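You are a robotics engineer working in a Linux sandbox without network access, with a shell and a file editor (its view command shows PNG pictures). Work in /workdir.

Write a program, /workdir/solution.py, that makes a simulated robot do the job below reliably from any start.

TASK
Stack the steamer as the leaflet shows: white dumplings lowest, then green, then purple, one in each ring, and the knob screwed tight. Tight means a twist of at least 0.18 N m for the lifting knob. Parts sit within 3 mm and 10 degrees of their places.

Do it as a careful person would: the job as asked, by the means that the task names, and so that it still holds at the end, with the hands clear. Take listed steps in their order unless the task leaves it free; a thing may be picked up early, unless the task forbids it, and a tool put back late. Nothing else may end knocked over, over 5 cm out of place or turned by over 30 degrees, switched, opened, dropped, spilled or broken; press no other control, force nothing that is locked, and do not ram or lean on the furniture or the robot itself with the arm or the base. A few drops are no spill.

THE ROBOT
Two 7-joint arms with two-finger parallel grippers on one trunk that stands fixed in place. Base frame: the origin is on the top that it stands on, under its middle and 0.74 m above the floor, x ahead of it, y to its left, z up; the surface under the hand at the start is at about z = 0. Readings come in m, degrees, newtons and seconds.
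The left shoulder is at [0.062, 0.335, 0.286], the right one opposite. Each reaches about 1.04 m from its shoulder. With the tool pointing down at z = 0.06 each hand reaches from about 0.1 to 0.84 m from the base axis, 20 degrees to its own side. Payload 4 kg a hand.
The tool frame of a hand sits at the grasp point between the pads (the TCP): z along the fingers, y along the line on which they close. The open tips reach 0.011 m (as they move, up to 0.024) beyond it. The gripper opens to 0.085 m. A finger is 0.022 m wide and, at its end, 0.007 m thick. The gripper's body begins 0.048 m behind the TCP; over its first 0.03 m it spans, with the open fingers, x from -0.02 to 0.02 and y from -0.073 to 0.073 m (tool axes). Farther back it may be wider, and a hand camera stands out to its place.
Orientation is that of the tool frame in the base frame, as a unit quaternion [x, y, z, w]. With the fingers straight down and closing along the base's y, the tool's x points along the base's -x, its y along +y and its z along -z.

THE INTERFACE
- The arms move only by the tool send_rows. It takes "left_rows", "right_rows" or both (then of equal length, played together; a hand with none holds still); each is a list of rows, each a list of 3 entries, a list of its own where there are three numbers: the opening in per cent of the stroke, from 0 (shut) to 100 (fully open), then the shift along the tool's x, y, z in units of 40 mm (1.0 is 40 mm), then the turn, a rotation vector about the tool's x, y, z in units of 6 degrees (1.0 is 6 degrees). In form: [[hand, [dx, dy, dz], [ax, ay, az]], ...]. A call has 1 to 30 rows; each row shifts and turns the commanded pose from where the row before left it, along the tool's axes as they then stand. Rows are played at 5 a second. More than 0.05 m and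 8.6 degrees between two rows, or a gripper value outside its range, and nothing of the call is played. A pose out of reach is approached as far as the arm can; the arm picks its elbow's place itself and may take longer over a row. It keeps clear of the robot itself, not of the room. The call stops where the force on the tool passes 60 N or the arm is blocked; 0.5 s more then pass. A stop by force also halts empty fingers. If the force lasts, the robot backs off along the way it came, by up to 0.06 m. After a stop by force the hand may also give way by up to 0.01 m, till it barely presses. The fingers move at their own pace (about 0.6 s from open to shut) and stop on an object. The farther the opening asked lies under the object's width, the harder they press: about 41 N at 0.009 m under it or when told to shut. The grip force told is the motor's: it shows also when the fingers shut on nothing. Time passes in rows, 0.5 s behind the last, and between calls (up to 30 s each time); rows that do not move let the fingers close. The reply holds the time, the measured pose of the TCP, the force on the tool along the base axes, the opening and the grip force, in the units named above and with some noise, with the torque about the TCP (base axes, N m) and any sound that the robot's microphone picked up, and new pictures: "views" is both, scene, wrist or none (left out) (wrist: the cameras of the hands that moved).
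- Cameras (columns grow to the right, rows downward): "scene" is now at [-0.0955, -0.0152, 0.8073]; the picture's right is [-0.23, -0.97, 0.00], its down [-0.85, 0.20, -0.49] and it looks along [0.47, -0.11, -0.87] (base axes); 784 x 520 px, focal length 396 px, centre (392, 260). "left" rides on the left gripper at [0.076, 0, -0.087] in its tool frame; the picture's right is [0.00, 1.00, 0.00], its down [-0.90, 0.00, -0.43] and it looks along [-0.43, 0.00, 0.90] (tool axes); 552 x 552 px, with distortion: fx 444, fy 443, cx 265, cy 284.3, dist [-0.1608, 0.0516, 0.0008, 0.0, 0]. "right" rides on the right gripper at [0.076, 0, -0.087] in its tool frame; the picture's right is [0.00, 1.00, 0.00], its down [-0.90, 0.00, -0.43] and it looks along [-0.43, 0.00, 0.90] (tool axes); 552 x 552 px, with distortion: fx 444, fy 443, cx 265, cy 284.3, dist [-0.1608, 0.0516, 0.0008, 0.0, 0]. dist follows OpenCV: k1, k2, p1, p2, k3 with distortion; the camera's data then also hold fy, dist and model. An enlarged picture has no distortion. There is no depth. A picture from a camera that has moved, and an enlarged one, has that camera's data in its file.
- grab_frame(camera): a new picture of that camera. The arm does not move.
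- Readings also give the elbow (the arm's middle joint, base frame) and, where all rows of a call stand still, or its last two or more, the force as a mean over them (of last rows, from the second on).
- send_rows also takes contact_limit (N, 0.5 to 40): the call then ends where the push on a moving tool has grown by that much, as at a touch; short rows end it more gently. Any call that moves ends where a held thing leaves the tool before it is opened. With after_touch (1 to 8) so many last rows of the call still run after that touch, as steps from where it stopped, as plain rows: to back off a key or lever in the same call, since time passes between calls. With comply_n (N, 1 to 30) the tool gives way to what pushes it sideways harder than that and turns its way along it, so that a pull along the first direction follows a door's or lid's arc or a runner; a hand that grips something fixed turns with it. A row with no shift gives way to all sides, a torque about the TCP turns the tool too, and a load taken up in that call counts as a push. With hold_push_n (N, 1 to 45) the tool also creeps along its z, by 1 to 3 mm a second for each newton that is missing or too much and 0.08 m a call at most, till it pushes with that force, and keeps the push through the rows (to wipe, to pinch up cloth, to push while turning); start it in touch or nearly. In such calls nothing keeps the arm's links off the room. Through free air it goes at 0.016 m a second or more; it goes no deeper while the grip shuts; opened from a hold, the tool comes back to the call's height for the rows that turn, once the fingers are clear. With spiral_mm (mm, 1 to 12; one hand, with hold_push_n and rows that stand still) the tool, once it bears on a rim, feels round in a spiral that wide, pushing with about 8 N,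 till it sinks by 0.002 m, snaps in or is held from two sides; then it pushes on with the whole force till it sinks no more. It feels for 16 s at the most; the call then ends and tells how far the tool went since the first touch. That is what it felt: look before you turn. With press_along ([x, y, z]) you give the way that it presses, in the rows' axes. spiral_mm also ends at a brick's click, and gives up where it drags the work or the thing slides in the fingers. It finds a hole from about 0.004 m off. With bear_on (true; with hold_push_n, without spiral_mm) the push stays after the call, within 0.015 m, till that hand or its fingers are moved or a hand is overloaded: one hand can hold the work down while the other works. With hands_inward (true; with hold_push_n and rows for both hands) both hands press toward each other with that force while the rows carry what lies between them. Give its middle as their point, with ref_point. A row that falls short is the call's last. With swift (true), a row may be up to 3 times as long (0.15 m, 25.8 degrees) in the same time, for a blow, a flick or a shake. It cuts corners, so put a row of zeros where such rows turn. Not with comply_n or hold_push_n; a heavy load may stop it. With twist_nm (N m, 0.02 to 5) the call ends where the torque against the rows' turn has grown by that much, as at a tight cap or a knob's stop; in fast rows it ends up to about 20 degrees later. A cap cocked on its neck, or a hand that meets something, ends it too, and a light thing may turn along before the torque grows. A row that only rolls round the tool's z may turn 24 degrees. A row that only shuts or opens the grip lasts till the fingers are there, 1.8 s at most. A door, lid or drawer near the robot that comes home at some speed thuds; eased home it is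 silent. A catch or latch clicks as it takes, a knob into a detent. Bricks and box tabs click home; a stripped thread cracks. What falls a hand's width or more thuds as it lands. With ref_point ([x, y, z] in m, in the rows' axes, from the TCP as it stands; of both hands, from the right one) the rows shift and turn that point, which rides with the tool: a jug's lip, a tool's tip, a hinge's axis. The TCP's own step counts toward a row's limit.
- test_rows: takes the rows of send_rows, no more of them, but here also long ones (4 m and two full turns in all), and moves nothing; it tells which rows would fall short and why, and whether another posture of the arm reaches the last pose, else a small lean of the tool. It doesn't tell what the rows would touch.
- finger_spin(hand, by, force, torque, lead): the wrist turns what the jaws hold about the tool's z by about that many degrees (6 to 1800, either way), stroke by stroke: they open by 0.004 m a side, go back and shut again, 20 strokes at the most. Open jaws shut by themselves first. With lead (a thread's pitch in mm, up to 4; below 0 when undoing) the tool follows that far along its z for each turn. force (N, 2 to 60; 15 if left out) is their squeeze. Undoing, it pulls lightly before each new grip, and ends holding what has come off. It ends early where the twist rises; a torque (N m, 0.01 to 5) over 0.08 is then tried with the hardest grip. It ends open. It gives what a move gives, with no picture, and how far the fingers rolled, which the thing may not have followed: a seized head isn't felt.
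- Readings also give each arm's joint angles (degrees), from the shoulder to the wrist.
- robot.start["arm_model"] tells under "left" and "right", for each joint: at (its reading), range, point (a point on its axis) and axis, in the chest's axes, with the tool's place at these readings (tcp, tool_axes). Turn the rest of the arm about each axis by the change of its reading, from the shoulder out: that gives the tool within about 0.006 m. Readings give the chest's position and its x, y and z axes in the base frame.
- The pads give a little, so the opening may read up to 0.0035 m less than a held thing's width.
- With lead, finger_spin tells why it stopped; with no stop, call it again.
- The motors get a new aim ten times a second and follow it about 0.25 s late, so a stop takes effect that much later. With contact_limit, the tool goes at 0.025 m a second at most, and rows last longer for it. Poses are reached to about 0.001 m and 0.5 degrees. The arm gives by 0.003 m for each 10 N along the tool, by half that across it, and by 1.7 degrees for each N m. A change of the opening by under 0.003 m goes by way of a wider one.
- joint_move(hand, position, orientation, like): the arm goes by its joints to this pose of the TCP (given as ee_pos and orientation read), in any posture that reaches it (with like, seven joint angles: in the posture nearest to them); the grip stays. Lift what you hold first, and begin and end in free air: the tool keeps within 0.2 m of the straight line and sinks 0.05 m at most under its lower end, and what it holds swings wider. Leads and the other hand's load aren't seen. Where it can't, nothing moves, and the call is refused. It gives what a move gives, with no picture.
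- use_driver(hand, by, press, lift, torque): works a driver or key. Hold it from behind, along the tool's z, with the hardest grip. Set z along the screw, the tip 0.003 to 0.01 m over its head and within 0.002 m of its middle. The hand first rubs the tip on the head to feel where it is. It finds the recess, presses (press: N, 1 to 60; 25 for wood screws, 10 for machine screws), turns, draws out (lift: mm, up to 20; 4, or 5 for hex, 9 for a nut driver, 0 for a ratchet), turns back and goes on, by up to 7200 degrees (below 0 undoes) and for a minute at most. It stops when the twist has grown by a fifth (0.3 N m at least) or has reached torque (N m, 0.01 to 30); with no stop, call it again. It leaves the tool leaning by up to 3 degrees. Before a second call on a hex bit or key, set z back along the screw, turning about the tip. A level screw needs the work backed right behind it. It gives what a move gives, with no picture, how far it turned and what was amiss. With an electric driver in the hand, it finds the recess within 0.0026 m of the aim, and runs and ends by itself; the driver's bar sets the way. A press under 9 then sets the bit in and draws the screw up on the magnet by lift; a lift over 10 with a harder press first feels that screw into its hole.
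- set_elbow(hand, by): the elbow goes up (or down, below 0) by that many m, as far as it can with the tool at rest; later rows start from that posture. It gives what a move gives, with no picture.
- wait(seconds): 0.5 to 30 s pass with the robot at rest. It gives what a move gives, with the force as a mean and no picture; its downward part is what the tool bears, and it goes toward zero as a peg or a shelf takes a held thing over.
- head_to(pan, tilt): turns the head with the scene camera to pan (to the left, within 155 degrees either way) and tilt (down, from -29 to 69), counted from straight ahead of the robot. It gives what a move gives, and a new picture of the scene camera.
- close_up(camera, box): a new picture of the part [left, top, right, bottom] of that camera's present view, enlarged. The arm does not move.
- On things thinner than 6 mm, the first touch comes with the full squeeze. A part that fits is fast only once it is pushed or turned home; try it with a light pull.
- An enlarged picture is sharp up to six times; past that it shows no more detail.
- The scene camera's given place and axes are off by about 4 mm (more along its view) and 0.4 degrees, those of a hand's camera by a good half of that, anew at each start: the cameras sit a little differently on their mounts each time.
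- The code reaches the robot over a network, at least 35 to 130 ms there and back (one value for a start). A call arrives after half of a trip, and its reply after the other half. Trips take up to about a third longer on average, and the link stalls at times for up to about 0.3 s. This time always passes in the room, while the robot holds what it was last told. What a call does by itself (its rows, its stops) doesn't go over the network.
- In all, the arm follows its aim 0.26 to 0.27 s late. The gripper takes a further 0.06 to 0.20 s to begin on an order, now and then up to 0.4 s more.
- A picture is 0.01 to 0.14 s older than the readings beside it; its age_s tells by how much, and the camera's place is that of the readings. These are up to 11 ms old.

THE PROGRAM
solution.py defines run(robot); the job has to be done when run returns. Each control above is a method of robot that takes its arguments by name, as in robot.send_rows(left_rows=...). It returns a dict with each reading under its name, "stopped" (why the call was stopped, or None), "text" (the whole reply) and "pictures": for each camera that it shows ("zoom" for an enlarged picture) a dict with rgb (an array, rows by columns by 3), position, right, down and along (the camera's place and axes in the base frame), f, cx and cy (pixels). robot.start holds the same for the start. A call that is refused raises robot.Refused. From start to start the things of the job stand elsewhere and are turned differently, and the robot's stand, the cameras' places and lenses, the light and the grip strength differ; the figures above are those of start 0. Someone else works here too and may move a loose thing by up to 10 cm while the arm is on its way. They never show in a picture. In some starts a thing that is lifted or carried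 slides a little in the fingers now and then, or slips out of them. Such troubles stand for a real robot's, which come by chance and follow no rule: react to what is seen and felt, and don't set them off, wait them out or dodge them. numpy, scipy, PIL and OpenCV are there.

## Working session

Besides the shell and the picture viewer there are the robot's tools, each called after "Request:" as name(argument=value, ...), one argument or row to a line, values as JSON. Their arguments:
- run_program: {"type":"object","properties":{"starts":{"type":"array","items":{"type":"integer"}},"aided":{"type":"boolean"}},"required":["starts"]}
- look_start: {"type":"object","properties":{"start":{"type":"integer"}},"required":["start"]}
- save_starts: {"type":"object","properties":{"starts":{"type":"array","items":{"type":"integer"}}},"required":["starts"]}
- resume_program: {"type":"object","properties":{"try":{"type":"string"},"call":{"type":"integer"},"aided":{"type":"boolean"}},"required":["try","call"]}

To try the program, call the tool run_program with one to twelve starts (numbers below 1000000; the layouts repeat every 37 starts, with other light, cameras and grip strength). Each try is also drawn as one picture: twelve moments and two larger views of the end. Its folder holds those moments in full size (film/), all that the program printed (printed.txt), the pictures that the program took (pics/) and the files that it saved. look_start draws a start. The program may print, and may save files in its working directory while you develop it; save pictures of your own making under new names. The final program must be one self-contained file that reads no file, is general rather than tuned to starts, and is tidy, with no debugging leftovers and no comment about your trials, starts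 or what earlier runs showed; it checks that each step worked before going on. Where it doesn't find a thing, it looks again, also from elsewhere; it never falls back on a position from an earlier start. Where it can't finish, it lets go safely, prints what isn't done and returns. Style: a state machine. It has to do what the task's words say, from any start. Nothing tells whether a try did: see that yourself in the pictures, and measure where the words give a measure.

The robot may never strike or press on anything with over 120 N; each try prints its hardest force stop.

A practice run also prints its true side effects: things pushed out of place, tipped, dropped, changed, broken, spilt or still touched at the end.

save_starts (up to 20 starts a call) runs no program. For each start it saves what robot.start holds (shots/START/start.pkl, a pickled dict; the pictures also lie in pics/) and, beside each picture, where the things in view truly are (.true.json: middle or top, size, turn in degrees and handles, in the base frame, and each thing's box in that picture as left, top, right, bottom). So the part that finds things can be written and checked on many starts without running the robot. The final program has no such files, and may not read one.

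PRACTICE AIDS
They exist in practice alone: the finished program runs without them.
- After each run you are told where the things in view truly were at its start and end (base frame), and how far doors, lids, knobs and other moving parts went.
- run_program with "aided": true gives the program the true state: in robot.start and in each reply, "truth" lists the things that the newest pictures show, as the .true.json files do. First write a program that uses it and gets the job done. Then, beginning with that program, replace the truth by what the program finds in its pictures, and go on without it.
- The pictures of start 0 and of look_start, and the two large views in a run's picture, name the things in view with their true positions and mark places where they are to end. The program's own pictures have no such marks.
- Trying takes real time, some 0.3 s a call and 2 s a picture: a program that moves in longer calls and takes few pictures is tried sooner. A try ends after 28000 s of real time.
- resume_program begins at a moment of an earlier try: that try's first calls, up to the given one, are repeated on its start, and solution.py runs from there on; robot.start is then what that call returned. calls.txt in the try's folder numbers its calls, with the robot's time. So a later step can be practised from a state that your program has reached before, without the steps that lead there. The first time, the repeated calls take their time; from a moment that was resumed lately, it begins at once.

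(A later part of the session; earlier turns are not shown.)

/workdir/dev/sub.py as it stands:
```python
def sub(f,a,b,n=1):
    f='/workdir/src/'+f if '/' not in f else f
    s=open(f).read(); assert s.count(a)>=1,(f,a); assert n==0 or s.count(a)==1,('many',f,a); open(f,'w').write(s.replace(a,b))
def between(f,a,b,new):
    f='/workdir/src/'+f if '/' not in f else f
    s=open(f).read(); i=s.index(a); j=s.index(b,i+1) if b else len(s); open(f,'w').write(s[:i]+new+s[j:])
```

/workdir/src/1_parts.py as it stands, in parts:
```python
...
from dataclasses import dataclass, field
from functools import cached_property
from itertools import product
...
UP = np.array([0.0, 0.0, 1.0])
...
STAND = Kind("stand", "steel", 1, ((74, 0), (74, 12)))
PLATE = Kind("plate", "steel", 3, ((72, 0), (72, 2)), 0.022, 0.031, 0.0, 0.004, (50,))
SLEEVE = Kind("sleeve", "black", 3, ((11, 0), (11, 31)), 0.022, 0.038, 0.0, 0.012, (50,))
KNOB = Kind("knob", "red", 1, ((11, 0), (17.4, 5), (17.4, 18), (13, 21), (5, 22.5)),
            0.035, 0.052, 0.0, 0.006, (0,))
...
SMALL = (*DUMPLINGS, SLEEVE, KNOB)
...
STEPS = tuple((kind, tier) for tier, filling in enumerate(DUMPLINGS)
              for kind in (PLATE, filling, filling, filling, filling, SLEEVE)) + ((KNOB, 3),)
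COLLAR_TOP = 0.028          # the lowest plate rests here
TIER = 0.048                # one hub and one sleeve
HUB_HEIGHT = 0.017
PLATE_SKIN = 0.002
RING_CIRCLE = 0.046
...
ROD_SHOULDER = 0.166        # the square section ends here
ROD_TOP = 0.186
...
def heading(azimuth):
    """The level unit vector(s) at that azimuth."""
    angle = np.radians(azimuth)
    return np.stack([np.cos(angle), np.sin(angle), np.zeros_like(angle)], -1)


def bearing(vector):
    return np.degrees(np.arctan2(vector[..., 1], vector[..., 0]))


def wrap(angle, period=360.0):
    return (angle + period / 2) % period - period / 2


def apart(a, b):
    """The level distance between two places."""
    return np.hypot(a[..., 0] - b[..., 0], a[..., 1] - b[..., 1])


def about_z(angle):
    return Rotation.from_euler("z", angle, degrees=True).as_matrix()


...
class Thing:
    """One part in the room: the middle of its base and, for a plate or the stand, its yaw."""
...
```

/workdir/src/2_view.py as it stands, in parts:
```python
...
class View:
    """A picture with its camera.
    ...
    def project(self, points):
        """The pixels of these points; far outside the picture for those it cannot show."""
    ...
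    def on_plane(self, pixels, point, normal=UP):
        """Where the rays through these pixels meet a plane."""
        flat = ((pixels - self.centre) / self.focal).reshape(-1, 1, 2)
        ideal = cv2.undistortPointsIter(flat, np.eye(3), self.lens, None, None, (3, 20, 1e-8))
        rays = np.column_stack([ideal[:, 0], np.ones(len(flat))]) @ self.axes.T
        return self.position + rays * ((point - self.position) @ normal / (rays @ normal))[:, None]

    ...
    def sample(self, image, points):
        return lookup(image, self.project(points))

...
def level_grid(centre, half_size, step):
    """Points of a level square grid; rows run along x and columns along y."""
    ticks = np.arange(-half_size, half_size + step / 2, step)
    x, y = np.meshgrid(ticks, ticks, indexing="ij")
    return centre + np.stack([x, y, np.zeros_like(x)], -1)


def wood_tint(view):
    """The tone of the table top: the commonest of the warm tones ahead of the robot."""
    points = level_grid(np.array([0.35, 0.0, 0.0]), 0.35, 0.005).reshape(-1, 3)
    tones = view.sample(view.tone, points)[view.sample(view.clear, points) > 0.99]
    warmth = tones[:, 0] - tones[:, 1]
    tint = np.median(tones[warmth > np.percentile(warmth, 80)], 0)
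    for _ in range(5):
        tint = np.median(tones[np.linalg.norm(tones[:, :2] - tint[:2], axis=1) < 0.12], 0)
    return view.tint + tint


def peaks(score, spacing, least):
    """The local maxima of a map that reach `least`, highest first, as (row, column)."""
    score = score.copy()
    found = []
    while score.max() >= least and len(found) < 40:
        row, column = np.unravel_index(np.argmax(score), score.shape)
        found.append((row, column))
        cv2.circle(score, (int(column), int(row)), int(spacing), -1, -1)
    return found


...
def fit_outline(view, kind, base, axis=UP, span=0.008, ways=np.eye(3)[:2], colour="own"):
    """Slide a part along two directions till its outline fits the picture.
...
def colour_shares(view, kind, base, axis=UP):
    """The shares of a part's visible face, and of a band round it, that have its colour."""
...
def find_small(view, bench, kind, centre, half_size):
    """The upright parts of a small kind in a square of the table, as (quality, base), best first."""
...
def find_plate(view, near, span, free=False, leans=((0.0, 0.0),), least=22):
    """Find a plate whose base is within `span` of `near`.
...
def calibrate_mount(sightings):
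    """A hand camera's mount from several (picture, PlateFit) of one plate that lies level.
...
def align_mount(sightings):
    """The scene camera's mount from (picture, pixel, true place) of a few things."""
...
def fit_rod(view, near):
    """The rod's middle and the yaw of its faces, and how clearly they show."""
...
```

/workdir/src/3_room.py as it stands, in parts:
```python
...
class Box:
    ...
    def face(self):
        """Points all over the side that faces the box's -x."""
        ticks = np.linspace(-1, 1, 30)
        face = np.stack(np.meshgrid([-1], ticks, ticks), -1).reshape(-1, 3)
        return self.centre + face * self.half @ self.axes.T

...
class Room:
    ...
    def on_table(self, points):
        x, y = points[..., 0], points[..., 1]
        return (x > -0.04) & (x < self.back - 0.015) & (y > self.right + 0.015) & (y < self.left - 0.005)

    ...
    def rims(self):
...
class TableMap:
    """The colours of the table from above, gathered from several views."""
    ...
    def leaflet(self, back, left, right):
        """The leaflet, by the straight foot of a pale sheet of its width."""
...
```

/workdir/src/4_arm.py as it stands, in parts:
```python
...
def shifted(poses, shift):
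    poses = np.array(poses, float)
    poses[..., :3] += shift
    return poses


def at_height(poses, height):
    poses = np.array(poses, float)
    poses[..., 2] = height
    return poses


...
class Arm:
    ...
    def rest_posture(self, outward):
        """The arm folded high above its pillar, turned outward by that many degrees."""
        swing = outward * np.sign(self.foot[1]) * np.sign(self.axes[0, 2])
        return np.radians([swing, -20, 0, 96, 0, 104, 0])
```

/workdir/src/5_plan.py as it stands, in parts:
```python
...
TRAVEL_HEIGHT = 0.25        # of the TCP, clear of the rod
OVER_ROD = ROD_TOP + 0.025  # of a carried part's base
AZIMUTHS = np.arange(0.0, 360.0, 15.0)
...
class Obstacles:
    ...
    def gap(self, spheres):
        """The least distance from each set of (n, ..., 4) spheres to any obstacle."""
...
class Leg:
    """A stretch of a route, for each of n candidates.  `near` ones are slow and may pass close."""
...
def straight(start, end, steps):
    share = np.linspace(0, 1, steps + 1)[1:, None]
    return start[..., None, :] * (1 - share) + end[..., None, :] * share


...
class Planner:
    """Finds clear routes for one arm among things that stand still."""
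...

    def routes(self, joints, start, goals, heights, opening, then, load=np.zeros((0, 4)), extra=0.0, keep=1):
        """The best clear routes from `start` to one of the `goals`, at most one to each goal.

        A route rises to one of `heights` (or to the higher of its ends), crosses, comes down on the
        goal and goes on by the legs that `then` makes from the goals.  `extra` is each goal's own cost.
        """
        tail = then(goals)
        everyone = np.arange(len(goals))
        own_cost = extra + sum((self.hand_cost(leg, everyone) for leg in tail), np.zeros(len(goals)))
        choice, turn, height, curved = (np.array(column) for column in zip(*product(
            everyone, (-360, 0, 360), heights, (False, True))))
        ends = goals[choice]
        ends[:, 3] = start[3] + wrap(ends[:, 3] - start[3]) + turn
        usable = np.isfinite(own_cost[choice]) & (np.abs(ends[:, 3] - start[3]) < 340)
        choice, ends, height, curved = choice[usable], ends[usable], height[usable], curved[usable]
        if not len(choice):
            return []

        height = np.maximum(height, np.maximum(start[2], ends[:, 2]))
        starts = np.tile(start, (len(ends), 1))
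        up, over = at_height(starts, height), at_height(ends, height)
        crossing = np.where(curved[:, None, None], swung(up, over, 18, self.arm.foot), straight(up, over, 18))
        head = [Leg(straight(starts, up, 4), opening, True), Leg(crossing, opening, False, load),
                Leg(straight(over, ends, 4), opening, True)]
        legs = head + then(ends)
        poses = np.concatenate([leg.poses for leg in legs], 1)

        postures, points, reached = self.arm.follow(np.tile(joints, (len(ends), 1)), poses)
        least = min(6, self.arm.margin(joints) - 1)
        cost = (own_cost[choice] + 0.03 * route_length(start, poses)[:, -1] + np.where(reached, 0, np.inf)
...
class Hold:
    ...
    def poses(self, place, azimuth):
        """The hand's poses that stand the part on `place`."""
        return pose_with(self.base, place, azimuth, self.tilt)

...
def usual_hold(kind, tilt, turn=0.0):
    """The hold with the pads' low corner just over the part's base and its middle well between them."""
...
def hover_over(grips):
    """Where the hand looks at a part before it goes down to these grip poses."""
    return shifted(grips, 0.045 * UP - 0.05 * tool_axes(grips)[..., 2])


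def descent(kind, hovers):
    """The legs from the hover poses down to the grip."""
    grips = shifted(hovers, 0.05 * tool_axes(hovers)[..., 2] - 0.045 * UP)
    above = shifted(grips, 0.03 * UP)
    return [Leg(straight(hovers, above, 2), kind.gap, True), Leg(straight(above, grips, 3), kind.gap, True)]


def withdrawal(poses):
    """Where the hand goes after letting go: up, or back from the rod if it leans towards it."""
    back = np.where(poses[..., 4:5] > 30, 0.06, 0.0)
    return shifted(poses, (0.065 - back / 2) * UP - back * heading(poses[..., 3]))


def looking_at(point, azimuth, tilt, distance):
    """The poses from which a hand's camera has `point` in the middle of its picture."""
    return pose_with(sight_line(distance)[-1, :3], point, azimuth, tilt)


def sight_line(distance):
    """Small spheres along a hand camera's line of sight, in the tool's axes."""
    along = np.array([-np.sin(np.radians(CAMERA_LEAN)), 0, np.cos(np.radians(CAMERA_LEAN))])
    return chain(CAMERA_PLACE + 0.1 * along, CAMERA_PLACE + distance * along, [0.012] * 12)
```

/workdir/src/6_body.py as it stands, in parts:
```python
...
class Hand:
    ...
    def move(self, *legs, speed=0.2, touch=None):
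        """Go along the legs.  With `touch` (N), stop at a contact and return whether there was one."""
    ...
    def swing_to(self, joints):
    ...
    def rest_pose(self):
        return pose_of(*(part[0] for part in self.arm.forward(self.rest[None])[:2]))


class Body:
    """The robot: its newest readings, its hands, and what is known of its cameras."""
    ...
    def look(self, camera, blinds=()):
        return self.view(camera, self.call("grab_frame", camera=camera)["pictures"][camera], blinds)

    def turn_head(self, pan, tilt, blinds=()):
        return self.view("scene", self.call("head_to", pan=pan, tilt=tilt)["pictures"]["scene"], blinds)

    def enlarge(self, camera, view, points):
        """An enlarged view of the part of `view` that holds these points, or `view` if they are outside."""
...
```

```bash
cd /workdir; python3 - <<'E'
exec(open('/workdir/dev/sub.py').read())
sub('5_plan.py','''        height = np.maximum(height, np.maximum(start[2], ends[:, 2]))
        starts = np.tile(start, (len(ends), 1))
        up, over = at_height(starts, height), at_height(ends, height)
''','''        starts = np.tile(start, (len(ends), 1))
        up, over = (at_height(poses, np.maximum(height, poses[:, 2])) for poses in (starts, ends))
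''')
sub('5_plan.py','''A route rises to one of `heights` (or to the higher of its ends), crosses, comes down on the
        goal and goes on by the legs that `then` makes from the goals.''','''A route rises to one of `heights` if it starts lower, crosses, comes down on the goal, and
        goes on by the legs that `then` makes from the goals.''')
sub('5_plan.py',"heights, opening, then, load","heights, opening, then=lambda goals: [],\n               load")
between('2_view.py','def wood_tint','def peaks','''def wood_tint(view, points):
    """The tone of the table top: the commonest of the warm tones at these places."""
    tones = view.sample(view.tone, points)[view.sample(view.clear, points) > 0.99]
    warmth = tones[:, 0] - tones[:, 1]
    tint = np.median(tones[warmth >= np.percentile(warmth, 80)], 0)
    for _ in range(5):
        gaps = np.linalg.norm(tones[:, :2] - tint[:2], axis=1)
        tint = np.median(tones[gaps <= max(0.12, gaps.min())], 0)
    return view.tint + tint


''')
sub('1_parts.py',"from functools import","from enum import Enum, auto\nfrom functools import")
E
cat > src/7_bench.py <<'E'

# ---------------------------------------------------------------- what is known of the table

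def circle_round(centre, radius):
    return centre + radius * heading(np.arange(0.0, 360.0, 15.0))


def seat_height(kind, tier):
    """The height of a part's base in the finished stack."""
    plate = COLLAR_TOP + tier * TIER
    return plate + (PLATE_SKIN if kind in DUMPLINGS else HUB_HEIGHT if kind is SLEEVE else 0.0)


class Bench:
    """The room, the stand, the parts that are stacked on it and those that still lie about."""

    def __init__(self, room):
        self.room = room
        self.stand = None
        self.stacked = []
        self.loose = []

    def of_kind(self, kind):
        return [thing for thing in self.loose if thing.kind is kind]

    def still_loose(self, kind):
        return kind.count - sum(thing.kind is kind for thing in self.stacked)

    @property
    def top_plate(self):
        return next((thing for thing in reversed(self.stacked) if thing.kind is PLATE), None)

    def rings(self):
        plate = self.top_plate
        return plate.at + RING_CIRCLE * heading(plate.yaw + np.arange(0, 360, 90)) + PLATE_SKIN * UP

    def top_dumplings(self):
        return [thing for thing in self.stacked
                if thing.kind in DUMPLINGS and thing.at[2] > self.top_plate.at[2]]

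    def free_rings(self):
        return np.array([ring for ring in self.rings()
                         if all(apart(ring, thing.at) > 0.02 for thing in self.top_dumplings())])

    def floor(self, point):
        """The height of whatever a part at this place stands on."""
        if self.stand is not None and apart(point, self.stand.at) < PLATE.radius:
            return STAND.height if self.top_plate is None else self.top_plate.at[2] + PLATE_SKIN
        return self.room.floor(point)

    def top_plate_seen(self, fit):
        """Carry the stack along to where its top plate is seen."""
        plate = self.top_plate
        middle, turn = plate.at * [1, 1, 0], wrap(fit.yaw - plate.yaw, 90)
        for thing in (self.stand, *self.stacked):
            thing.at = fit.at * [1, 1, 0] + about_z(turn) @ (thing.at - middle)
            thing.yaw += turn

    def blinds(self, stack=True):
        """The leaflet, whose print looks like parts, and the stack, whose parts are not loose."""
        blinds = [self.room.leaflet.face()]
        if stack and self.stand is not None:
            top = STAND.height if self.top_plate is None else self.top_plate.at[2] + PLATE_SKIN
            rim = circle_round(self.stand.at, STAND.radius + 0.002)
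            blinds.append(np.vstack([rim, rim + top * UP]))
            rod = circle_round(self.stand.at, 0.008)
            blinds.append(np.vstack([rod, rod + ROD_TOP * UP]))
            for thing in self.stacked[-5:]:
                if thing.kind is not PLATE:
                    rim = circle_round(thing.at, thing.kind.radius + 0.002)
                    blinds.append(np.vstack([rim, rim + thing.kind.height * UP]))
        return blinds

    def obstacles(self, without=None):
        balls, drums = [], []
        if self.stand is not None:
            top = STAND.height if self.top_plate is None else self.top_plate.at[2] - 0.002
            drums += [(*self.stand.at[:2], STAND.radius, 0, top), (*self.stand.at[:2], 0.0057, 0, ROD_TOP),
                      (*self.stand.at[:2], 0.012, 0, COLLAR_TOP - 0.004)]
        for thing in self.loose + (self.top_dumplings() if self.top_plate else []):
            x, y, z = thing.at
            if thing is without:
                continue
            if thing.kind in DUMPLINGS:
                balls.append((x, y, z + 0.0105, 0.02))
            elif thing.kind is PLATE:
                drums += [(x, y, PLATE.radius, 0, z + 0.006), (x, y, 0.011, 0, z + HUB_HEIGHT)]
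            else:
                drums.append((x, y, thing.kind.radius, 0, z + thing.kind.height))
        return Obstacles(balls, drums)

    def take_in(self, view, centre, half_size, sure=True):
        """Bring the small loose parts up to date from a view.  Returns those that it shows.

        Only a `sure` view moves known parts and drops those whose places it shows empty.
        """
        shown = []
        for kind in SMALL:
            known = self.of_kind(kind)
            for _, base in find_small(view, self, kind, centre, half_size):
                if any(apart(base, plate.at) < PLATE.radius for plate in self.of_kind(PLATE)):
                    continue
                same = min((thing for thing in known if apart(thing.at, base) < 0.025),
                           key=lambda thing: apart(thing.at, base), default=None)
                if same is None:
                    same = Thing(kind, base)
                    self.loose.append(same)
                else:
                    known.remove(same)
                    same.at = base if sure else same.at
                shown.append(same)
            for thing in known if sure else []:
                rim = circle_round(thing.at + 0.015 * UP, kind.radius + 0.01)
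                if view.sample(view.clear, rim).mean() > 0.9 and colour_shares(view, kind, thing.at)[0] < 0.3:
                    self.loose.remove(thing)
        return shown

    def free_spots(self, kind):
        """Places in the middle of the table with room round them, best first."""
        middle = np.array([0.3, self.stand.at[1] / 2, 0.0])
        spots = level_grid(middle, 0.25, 0.02).reshape(-1, 3)
        probes = np.column_stack([spots + 0.002 * UP, np.full(len(spots), kind.radius)])[:, None]
        room = np.minimum.reduce([
            self.obstacles().gap(probes), Obstacles(boxes=self.room.rims()).gap(probes) + 0.025,
            Obstacles(balls=TRUNK, boxes=self.room.furniture()).gap(probes) - 0.04])
        order = np.argsort(apart(spots, middle) - 4 * np.minimum(room, 0.06))
        chosen = []
        for spot in spots[order[room[order] > 0.032]]:
            if len(chosen) < 6 and all(apart(spot, other) > 0.05 for other in chosen):
                chosen.append(spot + self.room.floor(spot) * UP)
        return np.array(chosen)

E
cat > src/8_job.py <<'E'

# ---------------------------------------------------------------- the job

GOOD_COST = 5.0
TIGHT_NM = 0.27


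class State(Enum):
    LOOK_ROUND = auto()
    FIND_STAND = auto()
    CALIBRATE = auto()
    MEASURE_ROD = auto()
    TAKE_STOCK = auto()
    SEARCH = auto()
    CHOOSE = auto()
    APPROACH = auto()
    GRASP = auto()
    CARRY = auto()
    SET_IN_RING = auto()
    THREAD_ON = auto()
    SCREW_ON = auto()
    PUT_ASIDE = auto()
    INSPECT = auto()
    RECOVER = auto()
    GIVE_UP = auto()
    FINISH = auto()


class CannotFinish(Exception):
    """The job cannot go on; the argument says why."""


@dataclass
class Pick:
    """A plan to fetch one part: `aside` if it first has to be moved to a better place."""

    cost: float
    hand: Hand
    thing: Thing
    route: Route
    from_rest: bool
    aside: bool


class Job:
    """The state machine.  Each state is the method of its name and returns the next state."""

    def __init__(self, robot):
        self.body = Body(robot)
        self.bench = None
        self.survey = []        # the scene views taken with both arms at rest
        self.landmarks = {}     # for each disc: the scene picture and the pixel that show its middle
        self.tries = {}
        self.pick = None
        self.hold = None
        self.goal = None
        self.hint = None        # where a missing part was last
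        self.reason = ""

    def run(self):
        state = State.LOOK_ROUND
        while state is not None:
            try:
                state = getattr(self, state.name.lower())()
            except (Slipped, Hindered, self.body.robot.Refused) as trouble:
                self.reason = str(trouble) or "a part slipped"
                state = State.RECOVER if state is not State.RECOVER else State.GIVE_UP
            except CannotFinish as trouble:
                self.reason, state = str(trouble), State.GIVE_UP

    def attempt(self, what, most):
        """Count a try at something within the present step, and give up after `most` of them."""
        key = what, len(self.bench.stacked) if self.bench else 0
        self.tries[key] = self.tries.get(key, 0) + 1
        if self.tries[key] > most:
            raise CannotFinish(f"could not {what}")
        return self.tries[key]

    @property
    def step(self):
        return STEPS[len(self.bench.stacked)]

    @property
    def hand(self):
        return self.pick.hand

    # -- moving an empty hand

    def planner(self, hand, without=None, other_at_rest=True):
        other = self.body.other(hand)
        spheres = other.arm.spheres(other.rest, STROKE) if other_at_rest else other.spheres()
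        return Planner(hand.arm, self.bench.room, self.bench.obstacles(without),
                       np.vstack([TRUNK, other.arm.pillar, spheres]))

    def park(self, hand):
        if hand.parked:
            return
        planner = self.planner(hand, other_at_rest=False)
        routes = planner.routes(hand.joints, hand.pose, hand.rest_pose()[None], (TRAVEL_HEIGHT, 0.35), hand.opening)
        if routes:
            hand.move(*routes[0].legs)
        else:
            hand.move(at_height(hand.pose, max(hand.pose[2], 0.33)))
        if np.degrees(np.abs(hand.joints - hand.rest).max()) > 12:
            hand.swing_to(hand.rest)
        hand.parked = True

    def starts(self, hand):
        """Where a hand's next route may begin, as (from rest, joints, pose)."""
        here = [(False, hand.joints, hand.pose)]
        return here if hand.parked else here + [(True, hand.rest, hand.rest_pose())]

    def go_and_look(self, hands, goals, sight=np.zeros((0, 4)), extra=0.0):
        """Take the best of these hands to the best of the goals.  Returns that hand, or None."""
        options = []
        for hand in hands:
            for from_rest, joints, pose in self.starts(hand):
                routes = self.planner(hand).routes(
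                    joints, pose, goals, (0.0, TRAVEL_HEIGHT, 0.33), STROKE,
                    lambda ends: [Leg(ends[:, None], STROKE, True, sight)], extra=extra)
                options += [(route.cost + from_rest, hand, from_rest, route) for route in routes]
                if routes and routes[0].cost < GOOD_COST:
                    break
        if not options:
            return None
        _, hand, from_rest, route = min(options, key=lambda option: option[0])
        self.set_out(hand, from_rest, STROKE)
        hand.move(*route.legs[:3])
        return hand

    def set_out(self, hand, from_rest, opening):
        self.park(self.body.other(hand))
        if from_rest:
            self.park(hand)
        hand.opening = opening

    def ready_hands(self, place):
        """The hands with a calibrated camera, the handiest for that place first."""
        return sorted((hand for hand in self.body.hands if hand.calibrated),
                      key=lambda hand: apart(hand.arm.foot, place) + 0.15 * hand.parked)

    # -- getting to know the room

    def look_round(self):
        """Find the room's bounds, fold both arms away and photograph the table."""
        body = self.body
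        views = [body.turn_head(pan, 62) for pan in (-22, 22)]
        ahead = level_grid(np.array([0.35, 0.0, 0.0]), 0.35, 0.005).reshape(-1, 3)
        body.tints["scene"] = wood_tint(views[0], ahead)
        self.bench = Bench(TableMap([body.view("scene", view.picture) for view in views]).room())
        furniture = Obstacles(boxes=self.bench.room.furniture())
        for hand in body.hands:
            postures = [hand.arm.rest_posture(outward) for outward in (30, 20, 10, 0, -10)]
            hand.rest = max(postures, key=lambda joints: min(
                furniture.gap(hand.arm.spheres(joints, STROKE)[None, :-13])[0], 0.05))
        for hand in sorted(body.hands, key=lambda hand: -abs(hand.pose[1])):
            self.park(hand)
        table = level_grid(np.array([0.25, 0.0, 0.0]), 0.7, 0.005).reshape(-1, 3)
        for hand in body.hands:
            body.tints[hand.name] = wood_tint(body.look(hand.name), table[self.bench.room.on_table(table)])
        return State.FIND_STAND

    def scene_views(self, sway=0):
        """The whole table through the scene camera: each half, and that half enlarged."""
        room, views = self.bench.room, []
        for pan, edge in ((-22, room.right), (22, room.left)):
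            view = self.body.turn_head(pan + sway, 62, self.bench.blinds())
            half = np.array([(x, y, 0.015) for x in (0.04, room.back - 0.08) for y in (-0.06 * np.sign(edge), edge)])
            views += [self.body.enlarge("scene", view, half), view]
        return views

    def find_stand(self):
        """Tell the plates from the stand's foot by their steam holes."""
        bench = self.bench
        again = self.attempt("find the stand and a plate", 3)
        bench.stand, bench.loose = None, []
        self.survey = self.scene_views(sway=(0, -15, 12)[again - 1])
        bare = []
        for middle in TableMap(self.survey).discs(bench.room):
            middle[2] = bench.room.floor(middle)
            view = self.body.enlarge("scene", self.survey[-1], circle_round(middle, 0.09))
            plate = find_plate(view, middle, 0.02)
            if plate:
                thing = Thing(PLATE, plate.at, plate.yaw)
                bench.loose.append(thing)
            else:
                base, fit, _ = fit_outline(view, STAND, middle * [1, 1, 0], span=0.02)
                thing = Thing(STAND, base)
                bare.append((fit, thing))
            self.landmarks[thing] = view.picture, view.project(thing.at[None])
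        if not bare or not bench.loose or (len(bare) > 1 and again < 3):
            return State.FIND_STAND
        bench.stand = max(bare, key=lambda entry: entry[0])[1]
        return State.CALIBRATE

    def calibrate(self):
        """Find how a hand's camera sits on its mount, from several views of one plate."""
        body, bench = self.body, self.bench
        again = self.attempt("calibrate a hand's camera", 3)
        plates = [bench.top_plate] if bench.top_plate else bench.of_kind(PLATE)
        hand, plate = min(product((hand for hand in body.hands if not hand.calibrated), plates),
                          key=lambda pair: abs(apart(pair[0].arm.foot, pair[1].at) - 0.42))
        sightings, azimuths = [], []
        for tilt in (CAMERA_LEAN, 50, 0, 35, 12):
            same = np.array([sum(abs(wrap(azimuth - used)) < 50 for used in azimuths) for azimuth in AZIMUTHS])
            goals = looking_at(plate.at, AZIMUTHS, tilt, 0.24 + 0.03 * again)
            if not self.go_and_look([hand], goals, extra=np.where(same, np.inf, 0.0)):
                continue
            view = body.look(hand.name)
            fit = find_plate(view, plate.at, 0.11)
            if fit and all(apart(fit.at, earlier.at) < 0.015 for _, earlier in sightings):
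                sightings.append((view.picture, fit))
                azimuths.append(hand.pose[3])
                plate.at = fit.at
            if len(sightings) == 3:
                break
        if len(sightings) < 2:
            return State.CALIBRATE if bench.top_plate else State.FIND_STAND
        mount, miss = calibrate_mount(sightings)
        if miss > 0.6:
            return State.CALIBRATE
        body.mounts[hand.name], hand.calibrated = mount, True
        for thing, (picture, _) in product(plates, reversed(sightings)):
            fit = find_plate(body.view(hand.name, picture), thing.at, 0.025)
            if fit:
                thing.at, thing.yaw = fit.at, thing.yaw + wrap(fit.yaw - thing.yaw, 90)
                self.measured.add(thing)
        return State.CHOOSE if bench.top_plate else State.MEASURE_ROD

    def look_down_on_rod(self):
        """A view of the stand from straight over it, and the hand that took it."""
        stand = self.bench.stand
        goals = looking_at(stand.at + ROD_TOP * UP, AZIMUTHS, CAMERA_LEAN, 0.15)
        hand = self.go_and_look(self.ready_hands(stand.at), goals)
        if hand is None:
            raise CannotFinish("could not get a hand over the stand")
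        return self.body.look(hand.name, self.bench.blinds(stack=False)), hand

    def measure_rod(self):
        """Find the bare rod's place by the stand's foot, and its yaw by its square section."""
        stand = self.bench.stand
        self.attempt("find the rod", 6)
        view, hand = self.look_down_on_rod()
        base, fit, _ = fit_outline(view, STAND, stand.at, span=0.03)
        if fit < 0.5:
            discs = [disc for disc in TableMap([view]).discs(self.bench.room)
                     if apart(disc, stand.at) < 0.13 and not find_plate(view, disc, 0.02)]
            if not discs:
                return State.FIND_STAND
            stand.at = discs[0]
            return State.MEASURE_ROD
        stand.at = base
        if apart(view.position, base) > 0.02:
            return State.MEASURE_ROD
        hand.move(shifted(hand.pose, (base - view.position) * [1, 1, 0]), speed=0.08)
        top = circle_round(base + ROD_SHOULDER * UP, 0.015)
        middle, yaw, clearness = fit_rod(self.body.enlarge(hand.name, self.body.look(hand.name), top), base)
        if clearness < 0.35 or apart(middle, base) > 0.002:
            return State.MEASURE_ROD
        stand.at, stand.yaw = middle, yaw
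        self.measured.add(stand)
        return State.TAKE_STOCK if self.landmarks else State.CHOOSE

    def take_stock(self):
        """Align the scene camera with what the hand has measured, and list the parts."""
        body, bench = self.body, self.bench
        sightings = [(*self.landmarks[thing], thing.at) for thing in self.measured if thing in self.landmarks]
        mount = align_mount(sightings)
        before = [View(self.landmarks[thing][0], mount).on_plane(self.landmarks[thing][1], thing.at)[0]
                  for thing in self.landmarks]
        if max(apart(place, thing.at) for place, thing in zip(before, self.landmarks) if thing in self.measured) < 0.004:
            body.mounts["scene"] = mount
            for place, thing in zip(before, self.landmarks):
                thing.at = thing.at if thing in self.measured else place
        self.landmarks = {}
        bench.room = TableMap([body.view("scene", view.picture, robot=view.robot) for view in self.survey]).room()
        for view in self.survey[::2]:
            bench.take_in(body.view("scene", view.picture, bench.blinds(), view.robot),
                          np.array([0.35, 0.0, 0.0]), 0.85, sure=False)
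        return State.CHOOSE

    def search(self):
        """Look for the parts of the next kind: with the head, then with a hand where the head cannot see."""
        body, bench = self.body, self.bench
        kind = self.step[0]
        again = self.attempt(f"find a {kind.name}", 4)
        cells = level_grid(np.array([0.35, 0.0, 0.015]), 0.85, 0.02).reshape(-1, 3)
        solid = Obstacles(np.vstack([TRUNK, *(hand.arm.pillar for hand in body.hands)]),
                          [(*bench.stand.at[:2], STAND.radius, 0, 1)], bench.room.furniture())
        cells = cells[bench.room.on_table(cells)]
        cells = cells[solid.gap(np.column_stack([cells, np.zeros(len(cells))])[:, None]) > 0.01]

        def examine(camera, view, centre, half_size):
            if kind is PLATE:
                self.spot_plates(camera, view)
            bench.take_in(view, centre, half_size, sure=camera != "scene")
            around = np.stack([cells + 0.02 * heading(angle) for angle in (0, 90, 180, 270)])
            return cells[view.sample(view.clear, around).min(0) < 0.5]

        if again % 2:
            for view in self.scene_views()[::2]:
                cells = examine("scene", view, np.array([0.35, 0.0, 0.0]), 0.85)
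        hint = bench.stand.at if self.hint is None else self.hint
        for _ in range(10):
            if len(bench.of_kind(kind)) >= 1 or not len(cells):
                break
            crowd = (apart(cells[:, None], cells[None]) < 0.12).sum(1)
            spot = cells[np.argmax(np.minimum(crowd, 40) / 40 - 2 * apart(cells, hint))]
            azimuth, tilt = (np.ravel(part) for part in np.meshgrid(AZIMUTHS[::2], (CAMERA_LEAN, 0, 50)))
            hand = self.go_and_look(self.ready_hands(spot), looking_at(spot, azimuth, tilt, 0.38),
                                    sight_line(0.33), extra=np.abs(tilt - CAMERA_LEAN) / 25)
            cells = cells[apart(cells, spot) > 0.04]
            if hand:
                cells = examine(hand.name, body.look(hand.name, bench.blinds()), spot, 0.3)
        return State.CHOOSE

    def spot_plates(self, camera, view):
        bench = self.bench
        for middle in TableMap([view]).discs(bench.room):
            if all(apart(middle, thing.at) > 0.1 for thing in (bench.stand, *bench.of_kind(PLATE))):
                middle[2] = bench.room.floor(middle)
                bench.loose.append(Thing(PLATE, middle))

    # -- fetching a part

    def choose(self):
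        """Settle which part comes next, and which hand fetches it in what way."""
        bench = self.bench
        if len(bench.stacked) == len(STEPS):
            return State.FINISH
        if bench.top_plate and not all(hand.calibrated for hand in self.body.hands):
            return State.CALIBRATE
        kind = self.step[0]
        things = sorted(bench.of_kind(kind), key=lambda thing: apart(thing.at, bench.stand.at))
        if not things:
            return State.SEARCH
        self.attempt(f"put on the next {kind.name}", 12)
        picks = []
        for aside, thing in product((False, True), things):
            for hand in self.ready_hands(thing.at):
                for start in self.starts(hand):
                    picks += self.plan_pick(hand, thing, start, aside)
                    if picks and picks[-1].cost < GOOD_COST + 6 * aside:
                        self.pick = min(picks, key=lambda pick: pick.cost)
                        return State.APPROACH
        if not picks:
            raise CannotFinish(f"found no clear way to a {kind.name}")
        self.pick = min(picks, key=lambda pick: pick.cost)
        return State.APPROACH

    def plan_pick(self, hand, thing, start, aside):
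        """The best way (as a list of one, or of none) to grip a part so that it can also be delivered."""
        kind = thing.kind
        azimuths = thing.yaw + np.add.outer(np.arange(45, 360, 90), (-12, 0, 12)).ravel() if kind is PLATE else AZIMUTHS
        tilts = (0, -20, 20, -40, 45) if aside else kind.tilts
        grips = np.vstack([usual_hold(kind, tilt).poses(thing.at, azimuths) for tilt in tilts])
        extra = 0.02 * np.abs(grips[:, 4] - tilts[0])
        if kind is PLATE:
            extra += 0.05 * np.abs(wrap(grips[:, 3] - thing.yaw - 45, 90))
        for pose in self.refused:
            extra += np.where((apart(grips, pose) < 0.03) & (np.abs(wrap(grips[:, 3] - pose[3])) < 20)
                              & (np.abs(grips[:, 4] - pose[4]) < 5), 10, 0)
        from_rest, joints, pose = start
        planner = self.planner(hand, without=thing)
        best = []
        for route in planner.routes(joints, pose, hover_over(grips), (0.0, TRAVEL_HEIGHT), kind.gap,
                                    lambda hovers: descent(kind, hovers), extra=extra, keep=8):
            if best and best[0].cost < route.cost + 2:
                break
            grip = route.legs[-1][-1]
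            hold = usual_hold(kind, grip[4], grip[3] - thing.yaw)
            carry = self.plan_carry(planner, route.joints, grip, hold, aside)
            cost = route.cost + from_rest + 6 * aside + (carry.cost if carry else np.inf)
            if cost < (best[0].cost if best else np.inf):
                best = [Pick(cost, hand, thing, route, from_rest, aside)]
        return best

    def plan_carry(self, planner, joints, pose, hold, aside):
        """The best route for a held part to just over its place, or None."""
        bench, kind = self.bench, hold.kind
        lift = pose[2] - hold.place(pose)[2]
        extra, stop_short = 0.0, 0.03
        if aside:
            spots = bench.free_spots(kind)
            if not len(spots):
                return None
            ends = np.vstack([hold.poses(spot, AZIMUTHS[::2]) for spot in spots])
            extra = np.repeat(0.4 * np.arange(len(spots)), len(AZIMUTHS[::2]))
            heights = (0.06, OVER_ROD)
        elif kind in DUMPLINGS:
            sways = np.array([-36, -18, 0, 18, 36])
            rings = bench.free_rings()
            ends = np.vstack([hold.poses(ring, bearing(ring - bench.stand.at) + sways) for ring in rings])
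            extra = np.tile(0.01 * np.abs(sways), len(rings))
            heights = (rings[0, 2] + 0.055, OVER_ROD)
        else:
            quarters = np.arange(0, 360, 90)
            azimuths = {PLATE: bench.stand.yaw + hold.turn + quarters, KNOB: AZIMUTHS,
                        SLEEVE: bench.stand.yaw + np.add.outer(quarters, (30, 45, 60)).ravel()}[kind]
            seat = seat_height(*self.step)
            ends = hold.poses(bench.stand.at + seat * UP, azimuths)
            heights, stop_short = (OVER_ROD,), OVER_ROD - seat

        def then(goals):
            places = shifted(goals, -stop_short * UP)
            return [Leg(straight(goals, places, 5), kind.width, True),
                    Leg(straight(places, withdrawal(places), 3), kind.gap, True)]

        if kind is not PLATE or aside:
            load = hold.load()
        else:
            load = hold.load()
        if not aside and kind not in DUMPLINGS:
            planner = Planner(planner.arm, bench.room, planner.parts.without_rod(), planner.fixed.balls)
        routes = planner.routes(joints, pose, shifted(ends, stop_short * UP), lift + np.array(heights),
                                kind.width, then, load, extra)
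        return routes[0] if routes else None
E
echo
```

```text
(no output)
```

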